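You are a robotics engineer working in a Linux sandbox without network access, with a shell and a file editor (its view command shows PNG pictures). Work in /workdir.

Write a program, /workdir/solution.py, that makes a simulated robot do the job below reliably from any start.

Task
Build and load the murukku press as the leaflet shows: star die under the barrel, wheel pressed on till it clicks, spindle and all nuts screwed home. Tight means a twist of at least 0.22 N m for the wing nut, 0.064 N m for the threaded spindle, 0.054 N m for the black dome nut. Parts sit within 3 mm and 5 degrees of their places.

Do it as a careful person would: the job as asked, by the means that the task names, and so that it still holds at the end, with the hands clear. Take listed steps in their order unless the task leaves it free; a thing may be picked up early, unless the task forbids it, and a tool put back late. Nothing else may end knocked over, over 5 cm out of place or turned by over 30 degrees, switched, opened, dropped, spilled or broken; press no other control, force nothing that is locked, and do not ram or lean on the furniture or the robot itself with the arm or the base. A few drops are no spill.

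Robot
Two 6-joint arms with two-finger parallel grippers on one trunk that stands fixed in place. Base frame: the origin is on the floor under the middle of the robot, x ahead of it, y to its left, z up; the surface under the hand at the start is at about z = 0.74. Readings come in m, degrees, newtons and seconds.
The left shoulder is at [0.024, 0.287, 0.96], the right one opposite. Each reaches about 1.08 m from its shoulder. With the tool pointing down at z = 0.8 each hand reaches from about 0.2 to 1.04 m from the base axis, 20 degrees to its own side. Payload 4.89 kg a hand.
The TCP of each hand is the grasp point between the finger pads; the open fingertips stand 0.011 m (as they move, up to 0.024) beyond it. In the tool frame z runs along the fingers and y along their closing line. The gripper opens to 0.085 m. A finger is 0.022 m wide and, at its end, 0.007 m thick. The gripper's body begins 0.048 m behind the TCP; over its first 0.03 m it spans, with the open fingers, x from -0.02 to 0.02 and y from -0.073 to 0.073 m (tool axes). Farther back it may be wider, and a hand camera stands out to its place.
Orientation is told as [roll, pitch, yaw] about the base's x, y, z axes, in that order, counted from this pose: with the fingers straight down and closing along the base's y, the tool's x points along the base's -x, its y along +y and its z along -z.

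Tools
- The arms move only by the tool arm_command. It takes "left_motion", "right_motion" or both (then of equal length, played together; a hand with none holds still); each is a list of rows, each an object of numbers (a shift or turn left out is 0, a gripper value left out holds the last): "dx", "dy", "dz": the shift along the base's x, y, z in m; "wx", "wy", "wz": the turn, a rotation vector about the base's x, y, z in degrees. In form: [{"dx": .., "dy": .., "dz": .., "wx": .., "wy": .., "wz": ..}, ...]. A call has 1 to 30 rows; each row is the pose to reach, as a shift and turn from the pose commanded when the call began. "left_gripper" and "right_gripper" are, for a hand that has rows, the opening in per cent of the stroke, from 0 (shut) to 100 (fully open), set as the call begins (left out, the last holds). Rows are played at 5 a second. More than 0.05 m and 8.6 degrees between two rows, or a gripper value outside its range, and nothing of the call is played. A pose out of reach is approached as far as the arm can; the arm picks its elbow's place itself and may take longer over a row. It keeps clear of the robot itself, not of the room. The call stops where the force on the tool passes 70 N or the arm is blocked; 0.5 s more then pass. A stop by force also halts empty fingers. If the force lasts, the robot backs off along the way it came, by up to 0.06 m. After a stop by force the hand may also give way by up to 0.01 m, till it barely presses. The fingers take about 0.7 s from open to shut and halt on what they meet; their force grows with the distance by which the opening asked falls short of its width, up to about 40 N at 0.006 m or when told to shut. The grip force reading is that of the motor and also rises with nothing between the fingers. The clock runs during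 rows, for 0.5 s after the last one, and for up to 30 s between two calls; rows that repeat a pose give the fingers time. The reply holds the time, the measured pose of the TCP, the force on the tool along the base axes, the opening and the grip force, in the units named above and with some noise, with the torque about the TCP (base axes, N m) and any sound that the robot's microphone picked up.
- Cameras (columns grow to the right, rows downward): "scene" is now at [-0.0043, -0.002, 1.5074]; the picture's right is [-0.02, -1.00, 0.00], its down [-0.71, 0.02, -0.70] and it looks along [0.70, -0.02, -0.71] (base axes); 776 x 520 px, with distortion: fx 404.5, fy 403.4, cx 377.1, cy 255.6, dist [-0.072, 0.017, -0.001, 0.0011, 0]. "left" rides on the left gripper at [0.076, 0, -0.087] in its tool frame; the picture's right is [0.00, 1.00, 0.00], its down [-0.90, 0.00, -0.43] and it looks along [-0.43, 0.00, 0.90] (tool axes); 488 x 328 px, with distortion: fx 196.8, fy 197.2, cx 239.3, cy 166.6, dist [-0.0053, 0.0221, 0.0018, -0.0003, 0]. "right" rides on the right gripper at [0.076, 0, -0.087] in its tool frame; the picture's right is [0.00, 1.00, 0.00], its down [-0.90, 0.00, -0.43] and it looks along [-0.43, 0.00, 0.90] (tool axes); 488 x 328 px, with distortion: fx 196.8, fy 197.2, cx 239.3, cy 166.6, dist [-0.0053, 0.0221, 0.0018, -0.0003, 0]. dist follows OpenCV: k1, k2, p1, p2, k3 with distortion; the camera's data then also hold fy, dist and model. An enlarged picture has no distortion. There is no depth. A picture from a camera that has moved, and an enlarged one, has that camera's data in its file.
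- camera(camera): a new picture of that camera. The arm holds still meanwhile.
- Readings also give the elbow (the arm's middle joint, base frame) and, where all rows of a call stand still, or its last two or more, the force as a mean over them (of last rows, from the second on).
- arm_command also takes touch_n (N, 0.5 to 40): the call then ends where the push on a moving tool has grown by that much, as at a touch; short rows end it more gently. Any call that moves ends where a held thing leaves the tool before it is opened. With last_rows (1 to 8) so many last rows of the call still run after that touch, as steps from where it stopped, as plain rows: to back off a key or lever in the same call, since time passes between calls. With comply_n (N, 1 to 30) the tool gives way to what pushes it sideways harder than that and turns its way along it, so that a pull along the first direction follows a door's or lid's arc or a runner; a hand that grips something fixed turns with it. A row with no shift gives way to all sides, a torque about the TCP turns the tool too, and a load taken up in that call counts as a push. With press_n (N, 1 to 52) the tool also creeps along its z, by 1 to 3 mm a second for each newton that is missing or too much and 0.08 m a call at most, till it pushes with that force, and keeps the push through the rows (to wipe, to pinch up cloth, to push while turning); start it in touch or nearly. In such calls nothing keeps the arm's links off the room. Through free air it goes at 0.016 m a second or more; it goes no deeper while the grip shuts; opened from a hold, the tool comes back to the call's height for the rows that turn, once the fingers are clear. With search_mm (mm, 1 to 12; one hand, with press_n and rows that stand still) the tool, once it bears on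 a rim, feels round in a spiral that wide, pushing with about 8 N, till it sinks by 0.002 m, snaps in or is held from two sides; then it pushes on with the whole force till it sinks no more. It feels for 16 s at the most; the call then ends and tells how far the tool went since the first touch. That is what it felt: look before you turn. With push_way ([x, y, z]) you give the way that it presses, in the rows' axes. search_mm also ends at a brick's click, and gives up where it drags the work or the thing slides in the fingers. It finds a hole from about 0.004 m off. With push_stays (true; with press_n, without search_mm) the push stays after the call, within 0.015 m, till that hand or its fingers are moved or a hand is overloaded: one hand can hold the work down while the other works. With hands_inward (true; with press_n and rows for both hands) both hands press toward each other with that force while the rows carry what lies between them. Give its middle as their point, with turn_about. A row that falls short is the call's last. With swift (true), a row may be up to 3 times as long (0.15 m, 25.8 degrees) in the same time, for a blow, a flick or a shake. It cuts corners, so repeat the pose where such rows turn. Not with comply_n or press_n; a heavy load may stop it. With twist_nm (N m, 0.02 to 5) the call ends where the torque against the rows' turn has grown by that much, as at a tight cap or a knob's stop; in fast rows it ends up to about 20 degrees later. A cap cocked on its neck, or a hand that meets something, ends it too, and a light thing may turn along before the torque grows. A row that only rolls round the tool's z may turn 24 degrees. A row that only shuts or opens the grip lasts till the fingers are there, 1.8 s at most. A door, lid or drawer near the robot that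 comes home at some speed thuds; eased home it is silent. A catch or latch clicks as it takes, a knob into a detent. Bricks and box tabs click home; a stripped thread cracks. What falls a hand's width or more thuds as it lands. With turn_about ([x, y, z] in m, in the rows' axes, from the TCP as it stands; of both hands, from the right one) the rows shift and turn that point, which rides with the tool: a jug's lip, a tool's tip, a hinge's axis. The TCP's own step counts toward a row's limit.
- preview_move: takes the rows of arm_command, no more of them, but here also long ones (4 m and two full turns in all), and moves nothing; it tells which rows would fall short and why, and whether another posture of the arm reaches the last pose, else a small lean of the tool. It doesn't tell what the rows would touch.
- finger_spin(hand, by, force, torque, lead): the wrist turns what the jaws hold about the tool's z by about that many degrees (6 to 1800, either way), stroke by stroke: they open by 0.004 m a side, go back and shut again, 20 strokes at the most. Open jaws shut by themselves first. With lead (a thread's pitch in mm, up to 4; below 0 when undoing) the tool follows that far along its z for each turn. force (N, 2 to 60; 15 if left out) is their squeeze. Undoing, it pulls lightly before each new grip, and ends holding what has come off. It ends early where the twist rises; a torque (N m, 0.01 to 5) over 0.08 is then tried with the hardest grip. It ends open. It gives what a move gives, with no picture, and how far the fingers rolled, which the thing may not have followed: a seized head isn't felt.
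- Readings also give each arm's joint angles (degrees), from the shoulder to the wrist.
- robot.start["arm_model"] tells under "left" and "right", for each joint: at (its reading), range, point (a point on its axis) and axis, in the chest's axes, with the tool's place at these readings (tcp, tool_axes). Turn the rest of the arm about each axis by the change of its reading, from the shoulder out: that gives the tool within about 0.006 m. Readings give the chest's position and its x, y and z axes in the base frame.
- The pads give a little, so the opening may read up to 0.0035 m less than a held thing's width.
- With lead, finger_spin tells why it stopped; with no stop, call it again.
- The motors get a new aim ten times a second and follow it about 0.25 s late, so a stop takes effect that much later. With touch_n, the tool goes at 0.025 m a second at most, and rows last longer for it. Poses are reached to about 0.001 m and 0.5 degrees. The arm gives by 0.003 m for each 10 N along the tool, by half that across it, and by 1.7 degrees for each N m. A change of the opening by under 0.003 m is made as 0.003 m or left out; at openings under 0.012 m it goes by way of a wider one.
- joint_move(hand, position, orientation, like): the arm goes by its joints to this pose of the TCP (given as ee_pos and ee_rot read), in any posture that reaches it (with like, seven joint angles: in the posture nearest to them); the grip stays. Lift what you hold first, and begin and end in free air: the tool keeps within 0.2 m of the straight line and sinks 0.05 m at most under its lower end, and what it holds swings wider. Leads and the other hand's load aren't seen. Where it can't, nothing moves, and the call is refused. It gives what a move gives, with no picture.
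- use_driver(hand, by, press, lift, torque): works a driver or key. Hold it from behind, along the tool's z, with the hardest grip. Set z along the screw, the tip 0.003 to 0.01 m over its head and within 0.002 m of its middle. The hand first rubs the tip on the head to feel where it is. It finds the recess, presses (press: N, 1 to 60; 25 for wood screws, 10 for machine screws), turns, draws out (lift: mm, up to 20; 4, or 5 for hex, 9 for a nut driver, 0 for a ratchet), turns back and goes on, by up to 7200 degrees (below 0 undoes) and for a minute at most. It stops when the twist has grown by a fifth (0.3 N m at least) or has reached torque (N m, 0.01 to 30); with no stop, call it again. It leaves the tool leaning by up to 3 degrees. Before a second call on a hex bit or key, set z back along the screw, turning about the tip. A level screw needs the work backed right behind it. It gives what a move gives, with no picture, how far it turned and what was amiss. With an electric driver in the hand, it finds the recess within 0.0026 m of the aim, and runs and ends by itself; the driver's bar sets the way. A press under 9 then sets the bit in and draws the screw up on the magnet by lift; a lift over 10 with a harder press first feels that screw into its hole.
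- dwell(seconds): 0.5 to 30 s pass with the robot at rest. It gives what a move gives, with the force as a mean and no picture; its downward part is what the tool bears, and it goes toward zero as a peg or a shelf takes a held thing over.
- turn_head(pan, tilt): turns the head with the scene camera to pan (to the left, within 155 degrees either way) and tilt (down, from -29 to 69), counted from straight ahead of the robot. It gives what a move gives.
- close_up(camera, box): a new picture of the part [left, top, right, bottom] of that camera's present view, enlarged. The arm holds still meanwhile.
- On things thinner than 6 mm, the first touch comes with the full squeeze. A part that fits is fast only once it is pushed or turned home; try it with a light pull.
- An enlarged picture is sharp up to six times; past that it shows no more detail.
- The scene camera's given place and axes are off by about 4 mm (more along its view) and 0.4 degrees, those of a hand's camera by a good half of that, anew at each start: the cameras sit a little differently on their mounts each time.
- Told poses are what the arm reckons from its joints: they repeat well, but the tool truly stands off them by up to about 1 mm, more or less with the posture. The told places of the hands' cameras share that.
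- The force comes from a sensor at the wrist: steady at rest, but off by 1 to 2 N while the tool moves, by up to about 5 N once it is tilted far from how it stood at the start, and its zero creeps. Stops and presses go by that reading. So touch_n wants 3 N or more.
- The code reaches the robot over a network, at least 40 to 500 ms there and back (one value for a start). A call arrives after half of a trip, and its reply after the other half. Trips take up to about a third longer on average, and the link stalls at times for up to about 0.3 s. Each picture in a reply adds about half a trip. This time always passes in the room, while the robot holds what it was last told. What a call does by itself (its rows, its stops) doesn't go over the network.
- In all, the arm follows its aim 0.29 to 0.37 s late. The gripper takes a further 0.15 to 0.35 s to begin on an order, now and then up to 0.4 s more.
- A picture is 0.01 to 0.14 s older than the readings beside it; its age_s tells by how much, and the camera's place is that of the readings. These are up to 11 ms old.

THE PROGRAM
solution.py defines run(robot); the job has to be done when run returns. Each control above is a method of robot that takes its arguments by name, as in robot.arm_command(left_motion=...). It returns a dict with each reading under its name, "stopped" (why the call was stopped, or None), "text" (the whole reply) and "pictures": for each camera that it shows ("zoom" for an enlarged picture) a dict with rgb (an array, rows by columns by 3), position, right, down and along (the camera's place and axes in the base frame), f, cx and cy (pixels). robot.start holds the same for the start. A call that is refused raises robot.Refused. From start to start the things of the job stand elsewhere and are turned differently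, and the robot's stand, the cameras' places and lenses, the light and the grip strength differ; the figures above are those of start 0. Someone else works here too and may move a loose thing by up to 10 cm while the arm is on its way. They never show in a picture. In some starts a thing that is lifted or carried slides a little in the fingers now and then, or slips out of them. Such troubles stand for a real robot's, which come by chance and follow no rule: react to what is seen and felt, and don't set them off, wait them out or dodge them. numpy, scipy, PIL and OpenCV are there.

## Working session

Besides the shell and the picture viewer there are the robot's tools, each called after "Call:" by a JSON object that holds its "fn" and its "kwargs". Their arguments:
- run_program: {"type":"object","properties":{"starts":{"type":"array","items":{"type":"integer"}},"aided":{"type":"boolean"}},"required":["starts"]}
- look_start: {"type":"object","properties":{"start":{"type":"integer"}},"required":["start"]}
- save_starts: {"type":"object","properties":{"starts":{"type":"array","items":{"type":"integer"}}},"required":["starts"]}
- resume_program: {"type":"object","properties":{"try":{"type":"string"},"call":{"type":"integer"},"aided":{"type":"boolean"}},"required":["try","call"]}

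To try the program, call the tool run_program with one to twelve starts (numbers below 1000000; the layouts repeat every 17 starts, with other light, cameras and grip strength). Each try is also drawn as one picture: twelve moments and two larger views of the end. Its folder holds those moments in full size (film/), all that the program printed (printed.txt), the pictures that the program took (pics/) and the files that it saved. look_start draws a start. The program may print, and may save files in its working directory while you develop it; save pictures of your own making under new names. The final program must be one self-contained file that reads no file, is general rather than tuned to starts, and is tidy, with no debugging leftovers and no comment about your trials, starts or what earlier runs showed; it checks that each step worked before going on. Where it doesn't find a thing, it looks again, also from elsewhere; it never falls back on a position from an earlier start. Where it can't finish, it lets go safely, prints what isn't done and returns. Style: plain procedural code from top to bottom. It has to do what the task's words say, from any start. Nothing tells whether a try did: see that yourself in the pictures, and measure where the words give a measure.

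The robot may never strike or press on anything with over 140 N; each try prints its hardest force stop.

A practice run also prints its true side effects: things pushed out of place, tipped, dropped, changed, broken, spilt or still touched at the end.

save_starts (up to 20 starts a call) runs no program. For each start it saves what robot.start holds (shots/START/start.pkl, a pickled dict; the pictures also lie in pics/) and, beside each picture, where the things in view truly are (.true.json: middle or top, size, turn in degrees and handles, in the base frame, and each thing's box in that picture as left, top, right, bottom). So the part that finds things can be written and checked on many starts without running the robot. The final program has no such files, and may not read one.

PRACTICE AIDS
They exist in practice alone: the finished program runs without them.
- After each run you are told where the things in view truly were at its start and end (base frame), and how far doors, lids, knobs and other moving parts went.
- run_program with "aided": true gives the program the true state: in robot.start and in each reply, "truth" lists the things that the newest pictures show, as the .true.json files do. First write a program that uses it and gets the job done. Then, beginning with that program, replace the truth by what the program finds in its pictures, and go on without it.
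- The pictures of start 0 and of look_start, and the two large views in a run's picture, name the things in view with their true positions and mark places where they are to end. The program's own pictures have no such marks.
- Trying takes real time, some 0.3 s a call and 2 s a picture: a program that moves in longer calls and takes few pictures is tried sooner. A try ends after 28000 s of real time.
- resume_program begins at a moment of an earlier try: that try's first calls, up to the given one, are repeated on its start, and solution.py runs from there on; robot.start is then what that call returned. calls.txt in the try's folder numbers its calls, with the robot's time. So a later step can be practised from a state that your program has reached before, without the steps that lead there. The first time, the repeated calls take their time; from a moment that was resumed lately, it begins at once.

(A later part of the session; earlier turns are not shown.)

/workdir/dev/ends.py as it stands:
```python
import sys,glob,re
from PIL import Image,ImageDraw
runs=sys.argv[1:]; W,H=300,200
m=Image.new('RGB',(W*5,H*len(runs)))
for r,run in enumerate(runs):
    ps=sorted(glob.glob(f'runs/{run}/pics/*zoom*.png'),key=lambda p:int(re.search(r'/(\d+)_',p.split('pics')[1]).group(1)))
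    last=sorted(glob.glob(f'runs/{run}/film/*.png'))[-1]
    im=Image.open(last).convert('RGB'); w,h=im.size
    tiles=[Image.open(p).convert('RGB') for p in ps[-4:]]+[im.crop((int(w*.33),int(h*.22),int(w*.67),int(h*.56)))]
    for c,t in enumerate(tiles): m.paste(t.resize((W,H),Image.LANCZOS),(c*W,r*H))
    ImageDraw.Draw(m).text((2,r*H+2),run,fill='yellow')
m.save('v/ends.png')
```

View /workdir/v/ends.png

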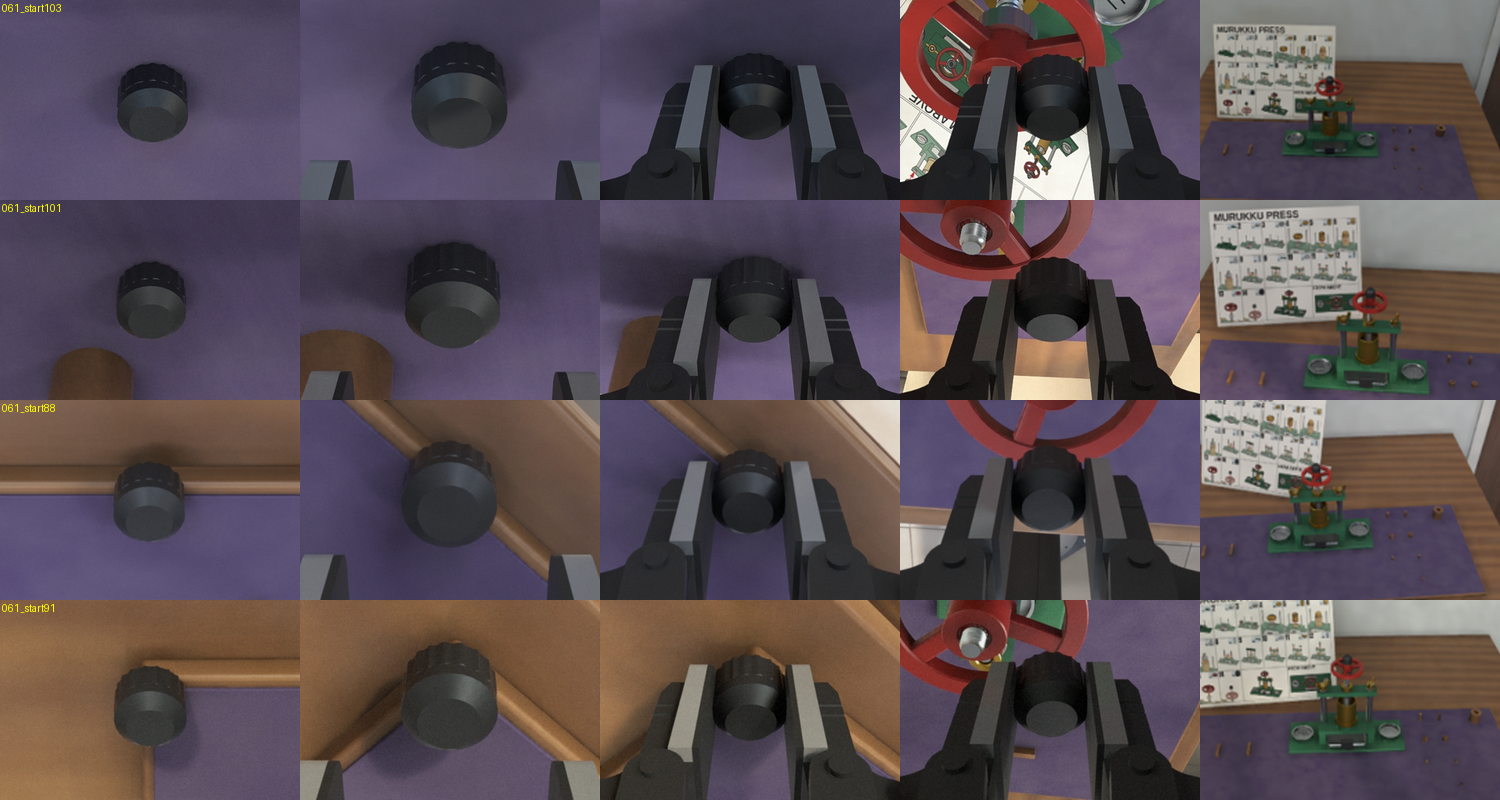

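Call:
{"fn": "run_program", "kwargs": {"starts": [89,90,92,94,97,104]}}

```text
start 89: the program ran to its end; ended at 1675 s after 663 calls; force stops 0; side effects: none; picture: runs/062_start89/film.png
truly, at the start (base frame, m): catch pan middle [0.719, 0.427, 0.767], turned -82.0 degrees; brass star die middle [0.922, 0.29, 0.758], turned 3.0 degrees; spare steel die middle [0.729, 0.138, 0.758], turned 18.0 degrees; spare steel die middle [0.655, -0.194, 0.758], turned -131.0 degrees; brass barrel middle [0.864, 0.419, 0.783], turned 50.0 degrees; dough log middle [0.726, 0.047, 0.77], turned -68.0 degrees; piston middle [0.984, 0.005, 0.764], turned -25.0 degrees; green bridge bar middle [0.815, 0.295, 0.773], turned -90.0 degrees; pillar sleeve middle [0.915, -0.21, 0.794], turned -90.0 degrees; thick washer middle [0.835, -0.21, 0.763], turned -90.0 degrees; pillar sleeve middle [0.915, -0.265, 0.794], turned -90.0 degrees; thick washer middle [0.835, -0.265, 0.763], turned -90.0 degrees; wing nut middle [0.665, 0.052, 0.76], turned -152.0 degrees; wing nut middle [0.677, -0.047, 0.76], turned 133.0 degrees; threaded spindle middle [0.743, -0.192, 0.765], turned 138.0 degrees; red hand wheel middle [0.757, -0.332, 0.761], turned 147.0 degrees
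truly, at the end (base frame, m): catch pan middle [0.85, 0.0, 0.775], turned -90.0 degrees; brass star die middle [0.854, -0.002, 0.81], turned 2.0 degrees; spare steel die middle [0.853, 0.114, 0.766], turned 89.0 degrees; spare steel die middle [0.854, -0.118, 0.766], turned -136.0 degrees; brass barrel middle [0.854, -0.003, 0.838], turned 51.0 degrees; dough log middle [0.854, -0.003, 0.825], turned -64.0 degrees; piston middle [0.854, -0.003, 0.861], turned -25.0 degrees; green bridge bar middle [0.853, -0.002, 0.899], turned -90.0 degrees; pillar sleeve middle [0.854, 0.056, 0.846], turned -92.0 degrees; thick washer middle [0.854, 0.056, 0.901], turned -95.0 degrees; pillar sleeve middle [0.854, -0.06, 0.846], turned -93.0 degrees; thick washer middle [0.853, -0.059, 0.901], turned -94.0 degrees; wing nut middle [0.854, 0.057, 0.912], turned -64.0 degrees; wing nut middle [0.853, -0.059, 0.912], turned 135.0 degrees; threaded spindle middle [0.853, -0.002, 0.928], turned -92.0 degrees; red hand wheel middle [0.853, -0.002, 0.961], turned 150.0 degrees
The press is built and loaded.

start 90: the program ran to its end; ended at 1553 s after 626 calls; force stops 0; side effects: none; picture: runs/062_start90/film.png
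truly, at the start (base frame, m): catch pan middle [0.655, 0.491, 0.765], turned 71.0 degrees; brass star die middle [0.579, 0.323, 0.758], turned 16.0 degrees; spare steel die middle [0.642, 0.012, 0.758], turned -2.0 degrees; spare steel die middle [0.596, -0.337, 0.758], turned 138.0 degrees; brass barrel middle [0.884, 0.254, 0.783], turned -109.0 degrees; dough log middle [0.657, 0.205, 0.77], turned 130.0 degrees; piston middle [0.864, 0.339, 0.77], turned -120.0 degrees; green bridge bar middle [0.765, 0.345, 0.773], turned -90.0 degrees; pillar sleeve middle [0.865, -0.16, 0.794], turned -90.0 degrees; thick washer middle [0.785, -0.16, 0.763], turned -90.0 degrees; pillar sleeve middle [0.865, -0.215, 0.794], turned -90.0 degrees; thick washer middle [0.785, -0.215, 0.763], turned -90.0 degrees; wing nut middle [0.904, -0.224, 0.76], turned -113.0 degrees; wing nut middle [0.566, -0.257, 0.75], turned 140.0 degrees; threaded spindle middle [0.895, -0.103, 0.763], turned -87.0 degrees; red hand wheel middle [0.717, -0.322, 0.761], turned 29.0 degrees
truly, at the end (base frame, m): catch pan middle [0.802, 0.05, 0.775], turned -90.0 degrees; brass star die middle [0.806, 0.05, 0.81], turned 15.0 degrees; spare steel die middle [0.806, 0.166, 0.766], turned 90.0 degrees; spare steel die middle [0.805, -0.066, 0.766], turned 145.0 degrees; brass barrel middle [0.806, 0.05, 0.838], turned -109.0 degrees; dough log middle [0.807, 0.05, 0.825], turned 133.0 degrees; piston middle [0.807, 0.05, 0.861], turned -120.0 degrees; green bridge bar middle [0.805, 0.05, 0.899], turned -90.0 degrees; pillar sleeve middle [0.805, 0.108, 0.846], turned -88.0 degrees; thick washer middle [0.805, 0.107, 0.901], turned -89.0 degrees; pillar sleeve middle [0.804, -0.008, 0.846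], turned -88.0 degrees; thick washer middle [0.805, -0.008, 0.901], turned -126.0 degrees; wing nut middle [0.805, -0.008, 0.912], turned -66.0 degrees; wing nut middle [0.805, 0.108, 0.912], turned 123.0 degrees; threaded spindle middle [0.805, 0.05, 0.928], turned -94.0 degrees; red hand wheel middle [0.805, 0.05, 0.961], turned 30.0 degrees
The press is built and loaded.

start 92: the program ran to its end; ended at 606 s after 286 calls; force stops 0; side effects: none; picture: runs/062_start92/film.png
truly, at the start (base frame, m): catch pan middle [0.699, 0.433, 0.767], turned 127.0 degrees; brass star die middle [0.701, 0.023, 0.758], turned -141.0 degrees; spare steel die middle [0.677, 0.24, 0.758], turned -105.0 degrees; spare steel die middle [0.885, -0.437, 0.756], turned -6.0 degrees; brass barrel middle [0.92, 0.401, 0.783], turned -153.0 degrees; dough log middle [0.842, 0.428, 0.77], turned 172.0 degrees; piston middle [0.915, 0.294, 0.77], turned 48.0 degrees; green bridge bar middle [0.815, 0.295, 0.773], turned -90.0 degrees; pillar sleeve middle [0.915, -0.21, 0.794], turned -90.0 degrees; thick washer middle [0.835, -0.21, 0.763], turned -90.0 degrees; pillar sleeve middle [0.915, -0.265, 0.794], turned -90.0 degrees; thick washer middle [0.835, -0.265, 0.763], turned -90.0 degrees; wing nut middle [0.733, -0.046, 0.76], turned -177.0 degrees; wing nut middle [0.641, -0.229, 0.76], turned -23.0 degrees; threaded spindle middle [0.979, -0.407, 0.756], turned 16.0 degrees; red hand wheel middle [0.681, -0.441, 0.758], turned 63.0 degrees
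truly, at the end (base frame, m): catch pan middle [0.851, 0.001, 0.775], turned -89.0 degrees; brass star die middle [0.856, 0.0, 0.81], turned -142.0 degrees; spare steel die middle [0.855, 0.115, 0.766], turned -89.0 degrees; spare steel die middle [0.854, -0.116, 0.766], turned -16.0 degrees; brass barrel middle [0.856, -0.001, 0.838], turned -153.0 degrees; dough log middle [0.857, 0.002, 0.825], turned 171.0 degrees; piston middle [1.059, 0.241, 0.756], turned 149.0 degrees; green bridge bar middle [0.815, 0.295, 0.773], turned -90.0 degrees; pillar sleeve middle [0.915, -0.21, 0.794], turned -90.0 degrees; thick washer middle [0.835, -0.21, 0.763], turned -90.0 degrees; pillar sleeve middle [0.915, -0.265, 0.794], turned -90.0 degrees; thick washer middle [0.835, -0.265, 0.763], turned -90.0 degrees; wing nut middle [0.733, -0.046, 0.76], turned -177.0 degrees; wing nut middle [0.641, -0.229, 0.76], turned -23.0 degrees; threaded spindle middle [0.98, -0.408, 0.756], turned -26.0 degrees; red hand wheel middle [0.681, -0.441, 0.758], turned 63.0 degrees
Trouble: the arm was stopped on its way (stopped in row 12 (left hand): the held thing left the tool; the commanded pose is now the measured one).
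Trouble: the piston isn't to be found.
Stopped because the piston isn't to be found. Not fitted: piston, sleeve, sleeve, bridge, washer, washer, wing nut, wing nut, spindle, wheel, dome nut.

start 94: the program ran to its end; ended at 1607 s after 646 calls; force stops 0; side effects: none; picture: runs/062_start94/film.png
truly, at the start (base frame, m): catch pan middle [0.54, 0.452, 0.767], turned 117.0 degrees; brass star die middle [0.583, 0.068, 0.758], turned -136.0 degrees; spare steel die middle [0.482, 0.044, 0.758], turned 32.0 degrees; spare steel die middle [0.524, -0.386, 0.756], turned 26.0 degrees; brass barrel middle [0.541, 0.308, 0.783], turned 136.0 degrees; dough log middle [0.792, 0.355, 0.77], turned -108.0 degrees; piston middle [0.711, 0.496, 0.765], turned 15.0 degrees; green bridge bar middle [0.665, 0.345, 0.773], turned -90.0 degrees; pillar sleeve middle [0.765, -0.16, 0.794], turned -90.0 degrees; thick washer middle [0.685, -0.16, 0.763], turned -90.0 degrees; pillar sleeve middle [0.765, -0.215, 0.794], turned -90.0 degrees; thick washer middle [0.685, -0.215, 0.763], turned -90.0 degrees; wing nut middle [0.795, -0.005, 0.76], turned -178.0 degrees; wing nut middle [0.701, -0.31, 0.76], turned 121.0 degrees; threaded spindle middle [0.784, -0.281, 0.763], turned -22.0 degrees; red hand wheel middle [0.49, -0.135, 0.761], turned 144.0 degrees
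truly, at the end (base frame, m): catch pan middle [0.701, 0.051, 0.775], turned -89.0 degrees; brass star die middle [0.705, 0.05, 0.81], turned -136.0 degrees; spare steel die middle [0.704, 0.166, 0.766], turned 89.0 degrees; spare steel die middle [0.704, -0.067, 0.766], turned -122.0 degrees; brass barrel middle [0.705, 0.05, 0.838], turned 136.0 degrees; dough log middle [0.705, 0.05, 0.825], turned -110.0 degrees; piston middle [0.705, 0.05, 0.861], turned 14.0 degrees; green bridge bar middle [0.704, 0.05, 0.899], turned -90.0 degrees; pillar sleeve middle [0.705, 0.107, 0.846], turned -87.0 degrees; thick washer middle [0.705, 0.108, 0.901], turned -93.0 degrees; pillar sleeve middle [0.704, -0.009, 0.846], turned -88.0 degrees; thick washer middle [0.704, -0.008, 0.901], turned -95.0 degrees; wing nut middle [0.704, -0.009, 0.912], turned -27.0 degrees; wing nut middle [0.705, 0.107, 0.912], turned -31.0 degrees; threaded spindle middle [0.704, 0.05, 0.928], turned -54.0 degrees; red hand wheel middle [0.704, 0.05, 0.961], turned 151.0 degrees
The press is built and loaded.

start 97: the program ran to its end; ended at 1586 s after 657 calls; force stops 0; side effects: none; picture: runs/062_start97/film.png
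truly, at the start (base frame, m): catch pan middle [0.614, 0.369, 0.767], turned -166.0 degrees; brass star die middle [0.593, 0.054, 0.758], turned -101.0 degrees; spare steel die middle [0.623, 0.243, 0.758], turned -100.0 degrees; spare steel die middle [0.915, -0.439, 0.755], turned 25.0 degrees; brass barrel middle [0.888, 0.302, 0.783], turned -110.0 degrees; dough log middle [0.894, 0.472, 0.76], turned -1.0 degrees; piston middle [0.882, 0.207, 0.77], turned -11.0 degrees; green bridge bar middle [0.765, 0.295, 0.773], turned -90.0 degrees; pillar sleeve middle [0.865, -0.21, 0.794], turned -90.0 degrees; thick washer middle [0.785, -0.21, 0.763], turned -90.0 degrees; pillar sleeve middle [0.865, -0.265, 0.794], turned -90.0 degrees; thick washer middle [0.785, -0.265, 0.763], turned -90.0 degrees; wing nut middle [0.588, -0.041, 0.76], turned -68.0 degrees; wing nut middle [0.929, -0.176, 0.749], turned 153.0 degrees; threaded spindle middle [0.731, -0.401, 0.763], turned 157.0 degrees; red hand wheel middle [0.61, -0.198, 0.761], turned -171.0 degrees
truly, at the end (base frame, m): catch pan middle [0.801, 0.0, 0.775], turned -91.0 degrees; brass star die middle [0.805, 0.0, 0.81], turned -101.0 degrees; spare steel die middle [0.806, 0.116, 0.766], turned -90.0 degrees; spare steel die middle [0.805, -0.116, 0.766], turned 43.0 degrees; brass barrel middle [0.805, -0.001, 0.838], turned -109.0 degrees; piston middle [0.805, 0.0, 0.861], turned -12.0 degrees; green bridge bar middle [0.805, 0.0, 0.899], turned -90.0 degrees; pillar sleeve middle [0.806, 0.058, 0.846], turned -90.0 degrees; thick washer middle [0.805, 0.058, 0.901], turned -78.0 degrees; pillar sleeve middle [0.805, -0.058, 0.846], turned -88.0 degrees; thick washer middle [0.805, -0.058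, 0.901], turned -92.0 degrees; wing nut middle [0.805, 0.058, 0.912], turned -65.0 degrees; wing nut middle [0.805, -0.058, 0.912], turned -32.0 degrees; threaded spindle middle [0.805, 0.0, 0.928], turned -48.0 degrees; red hand wheel middle [0.805, 0.0, 0.961], turned -165.0 degrees; black dome nut middle [0.805, 0.0, 0.979], turned 71.0 degrees
Trouble: the fingers don't hold the wing nut.
Trouble: the fingers don't hold the wing nut.
The press is built and loaded.

start 104: the program ran to its end; ended at 1790 s after 719 calls; force stops 0; side effects: none; picture: runs/062_start104/film.png
truly, at the start (base frame, m): catch pan middle [0.578, 0.239, 0.767], turned 36.0 degrees; brass star die middle [0.64, -0.073, 0.758], turned -142.0 degrees; spare steel die middle [0.559, 0.082, 0.758], turned -38.0 degrees; spare steel die middle [0.608, -0.294, 0.758], turned 113.0 degrees; brass barrel middle [0.684, 0.365, 0.783], turned -107.0 degrees; dough log middle [0.772, 0.415, 0.759], turned 178.0 degrees; piston middle [0.884, -0.042, 0.764], turned 160.0 degrees; green bridge bar middle [0.715, 0.245, 0.773], turned -90.0 degrees; pillar sleeve middle [0.815, -0.26, 0.794], turned -90.0 degrees; thick washer middle [0.735, -0.26, 0.763], turned -90.0 degrees; pillar sleeve middle [0.815, -0.315, 0.794], turned -90.0 degrees; thick washer middle [0.735, -0.315, 0.763], turned -90.0 degrees; wing nut middle [0.556, -0.223, 0.76], turned 57.0 degrees; wing nut middle [0.864, -0.293, 0.76], turned 152.0 degrees; threaded spindle middle [0.775, -0.299, 0.763], turned -90.0 degrees; red hand wheel middle [0.715, -0.474, 0.761], turned -159.0 degrees
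truly, at the end (base frame, m): catch pan middle [0.751, -0.049, 0.775], turned -89.0 degrees; brass star die middle [0.754, -0.051, 0.81], turned -143.0 degrees; spare steel die middle [0.754, 0.065, 0.766], turned -90.0 degrees; spare steel die middle [0.754, -0.167, 0.766], turned 119.0 degrees; brass barrel middle [0.753, -0.052, 0.838], turned -107.0 degrees; dough log middle [0.754, -0.052, 0.825], turned 131.0 degrees; piston middle [0.753, -0.051, 0.861], turned 159.0 degrees; green bridge bar middle [0.754, -0.051, 0.899], turned -90.0 degrees; pillar sleeve middle [0.754, 0.008, 0.846], turned -88.0 degrees; thick washer middle [0.754, 0.008, 0.901], turned -90.0 degrees; pillar sleeve middle [0.754, -0.109, 0.846], turned -86.0 degrees; thick washer middle [0.754, -0.109, 0.901], turned -75.0 degrees; wing nut middle [0.754, 0.007, 0.912], turned 145.0 degrees; wing nut middle [0.754, -0.109, 0.912], turned -37.0 degrees; threaded spindle middle [0.754, -0.051, 0.928], turned -82.0 degrees; red hand wheel middle [0.754, -0.051, 0.961], turned -149.0 degrees
Trouble: the dough has slid in the fingers.
The press is built and loaded.
```

```bash
cd /workdir && python3 dev/ends.py 062_start89 062_start90 062_start94 062_start97 062_start104; grep -n . runs/062_start92/calls.txt | sed -n 215,286p | cut -d: -f2 | tr '\n' ';'; ls runs/062_start92/film
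```

```text
215 417.4 s arm_command;216 420.6 s arm_command;217 420.7 s close_up;218 420.8 s close_up;219 423.4 s arm_command;220 423.5 s close_up;221 423.6 s close_up;222 427.6 s arm_command;223 430.8 s arm_command;224 430.9 s close_up;225 431.0 s close_up;226 433.4 s arm_command;227 433.5 s close_up;228 433.6 s close_up;229 445.1 s arm_command;230 450.4 s arm_command;231 450.4 s close_up;232 452.4 s arm_command;233 452.5 s close_up;234 458.1 s arm_command;235 463.3 s arm_command;236 463.4 s close_up;237 465.2 s arm_command;238 465.3 s close_up;239 467.4 s arm_command;240 467.5 s close_up;241 469.1 s arm_command;242 469.2 s close_up;243 483.6 s arm_command;244 483.7 s close_up;245 485.5 s arm_command;246 485.6 s close_up;247 500.5 s arm_command;248 500.6 s close_up;249 502.9 s arm_command;250 502.9 s close_up;251 521.4 s arm_command;252 524.8 s arm_command;253 524.9 s close_up;254 525.0 s close_up;255 527.2 s arm_command;256 527.3 s close_up;257 527.4 s close_up;258 529.8 s arm_command;259 529.9 s close_up;260 530.0 s close_up;261 534.5 s arm_command;262 537.9 s arm_command;263 537.9 s close_up;264 538.0 s close_up;265 540.3 s arm_command;266 540.3 s close_up;267 540.5 s close_up;268 542.9 s arm_command;269 543.0 s close_up;270 543.1 s close_up;271 577.5 s arm_command;272 580.5 s arm_command;273 580.5 s close_up;274 580.6 s close_up;275 583.1 s arm_command;276 583.1 s close_up;277 583.2 s close_up;278 587.5 s arm_command;279 590.5 s arm_command;280 590.6 s close_up;281 590.7 s close_up;282 593.3 s arm_command;283 593.4 s close_up;284 593.5 s close_up;285 601.7 s arm_command;286 605.9 s arm_command;00_0s.png
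01_14s.png
02_42s.png
03_84s.png
04_118s.png
05_153s.png
06_197s.png
07_247s.png
08_308s.png
09_365s.png
10_458s.png
11_606s.png
```

View /workdir/v/ends.png

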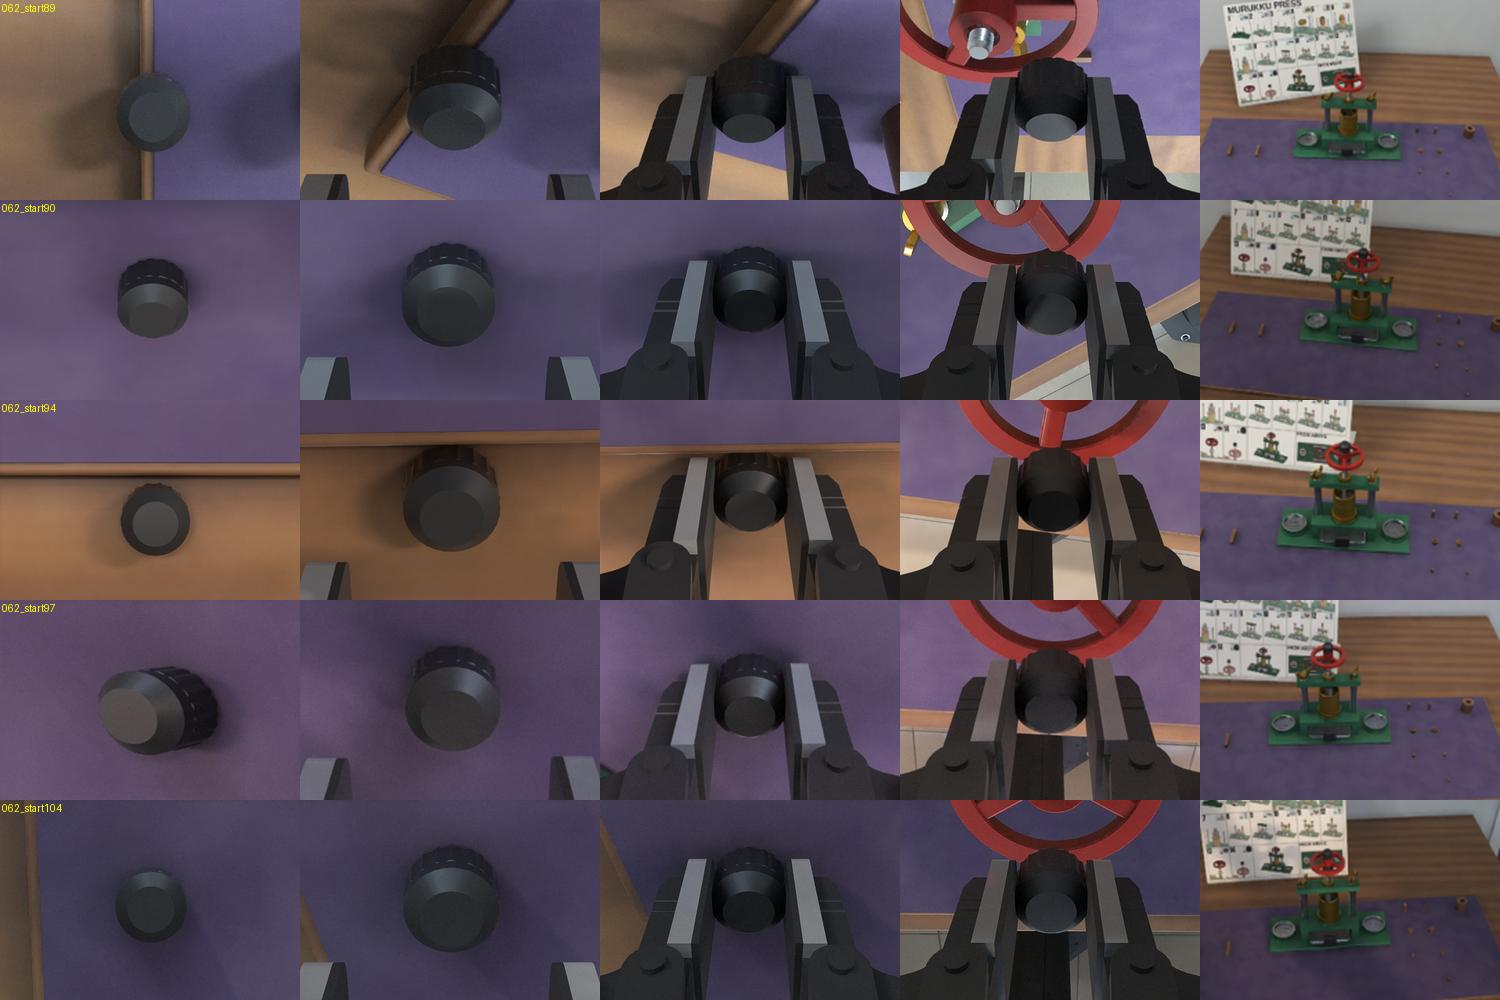

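View /workdir/runs/062_start92/film.png

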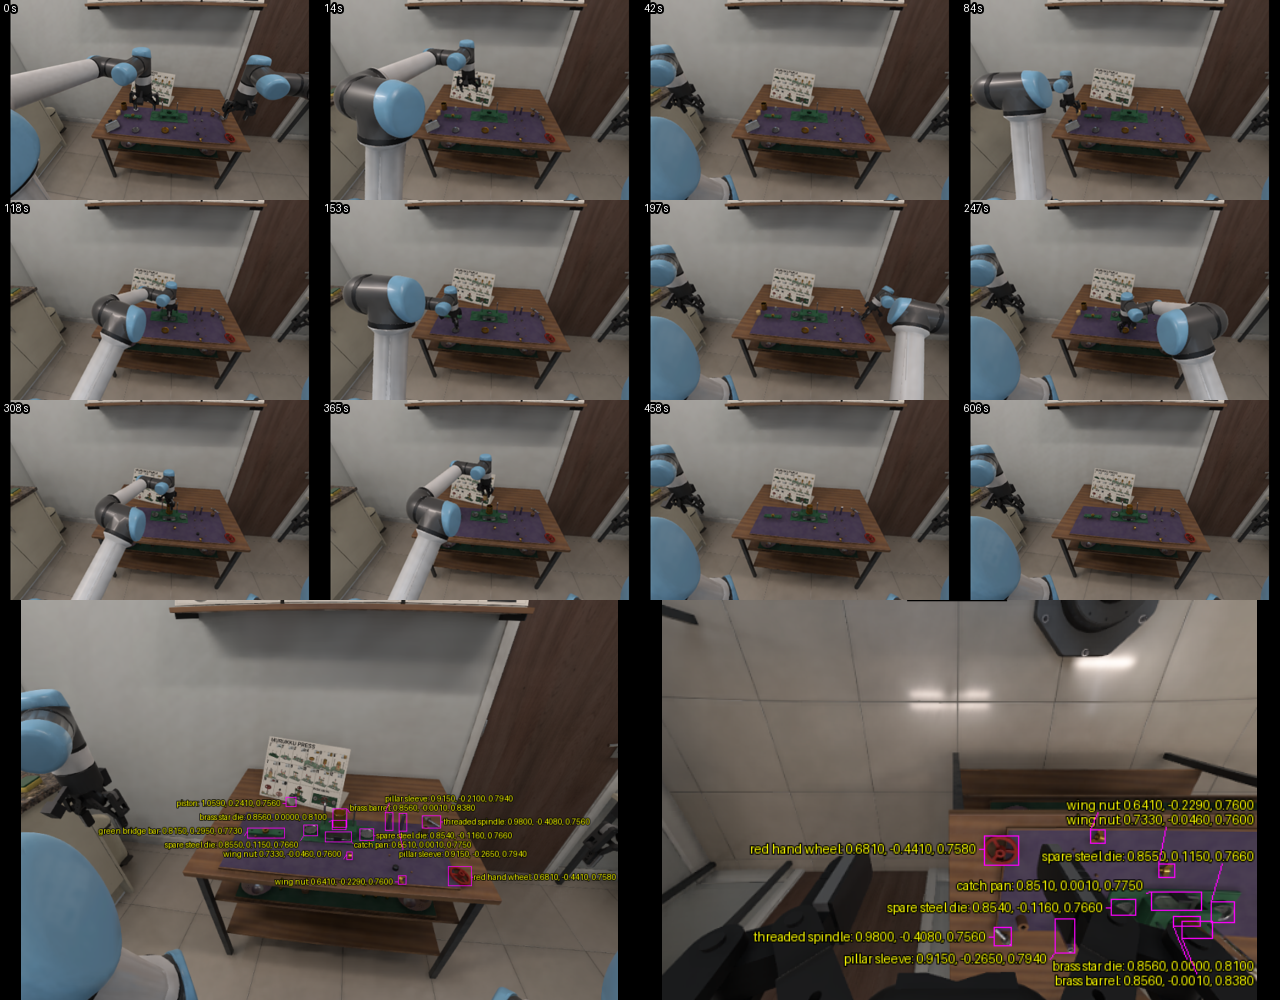

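```bash
cd /workdir && cmp solution.py runs/062_start104/solution.py && cmp solution.py runs/061_start103/solution.py && echo same && grep -nE "open\(|pickle|truth|traceback|\bL\(|TODO|debug|runs/|start [0-9]" solution.py; sed -n 1,22p solution.py; python3 - <<'E'
import ast,re
s=open('/workdir/solution.py').read(); t=ast.parse(s)
names=[n.name for n in t.body if isinstance(n,(ast.FunctionDef,ast.ClassDef))]
print('unused:',[n for n in names if len(re.findall(r'\b'+n+r'\b',s))<2 and n!='run'])
E
for r in 061_start103 061_start101 061_start88 061_start91 062_start89 062_start90 062_start92 062_start94 062_start97 062_start104; do echo "$r: $(tr '\n' ' ' < runs/$r/printed.txt | cut -c1-260)"; done
```

```text
same
"""Builds and loads the murukku press in the leaflet's order.

Parts are found by their colour and measured by fitting their shapes to the edges in the hand cameras' pictures.
Each one is gripped, brought to its seat, lowered by touch and then checked by sight, sound or twist.
Poses are 4 x 4 matrices in the base frame (m); `cell` holds the robot and all that is known of the table."""

import itertools
from contextlib import suppress
from types import SimpleNamespace

import cv2
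import numpy as np
from numpy.linalg import inv as inverse
from scipy.spatial import ConvexHull, cKDTree
from scipy.spatial.transform import Rotation

# ---------------------------------------------------------------- frames

MM = 0.001
X, Y, Z = np.eye(3)
HANDS = ("left", "right")
DOWN = np.diag([-1.0, 1.0, -1.0, 1.0])
unused: []
061_start103: The press is built and loaded. 
061_start101: Trouble: the catch pan isn't where it was. Trouble: the steel die has slid in the fingers. Trouble: the arm was stopped on its way (stopped in row 4 (left hand): the held thing left the tool; the commanded pose is now the measured one). Trouble: the barrel has
061_start88: Trouble: the barrel isn't where it was. Trouble: the washer has slid in the fingers. The press is built and loaded. 
061_start91: Trouble: the piston isn't where it was. The press is built and loaded. 
062_start89: The press is built and loaded. 
062_start90: The press is built and loaded. 
062_start92: Trouble: the arm was stopped on its way (stopped in row 12 (left hand): the held thing left the tool; the commanded pose is now the measured one). Trouble: the piston isn't to be found. Stopped because the piston isn't to be found. Not fitted: piston, sleeve, 
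062_start94: The press is built and loaded. 
062_start97: Trouble: the fingers don't hold the wing nut. Trouble: the fingers don't hold the wing nut. The press is built and loaded. 
062_start104: Trouble: the dough has slid in the fingers. The press is built and loaded. 
```

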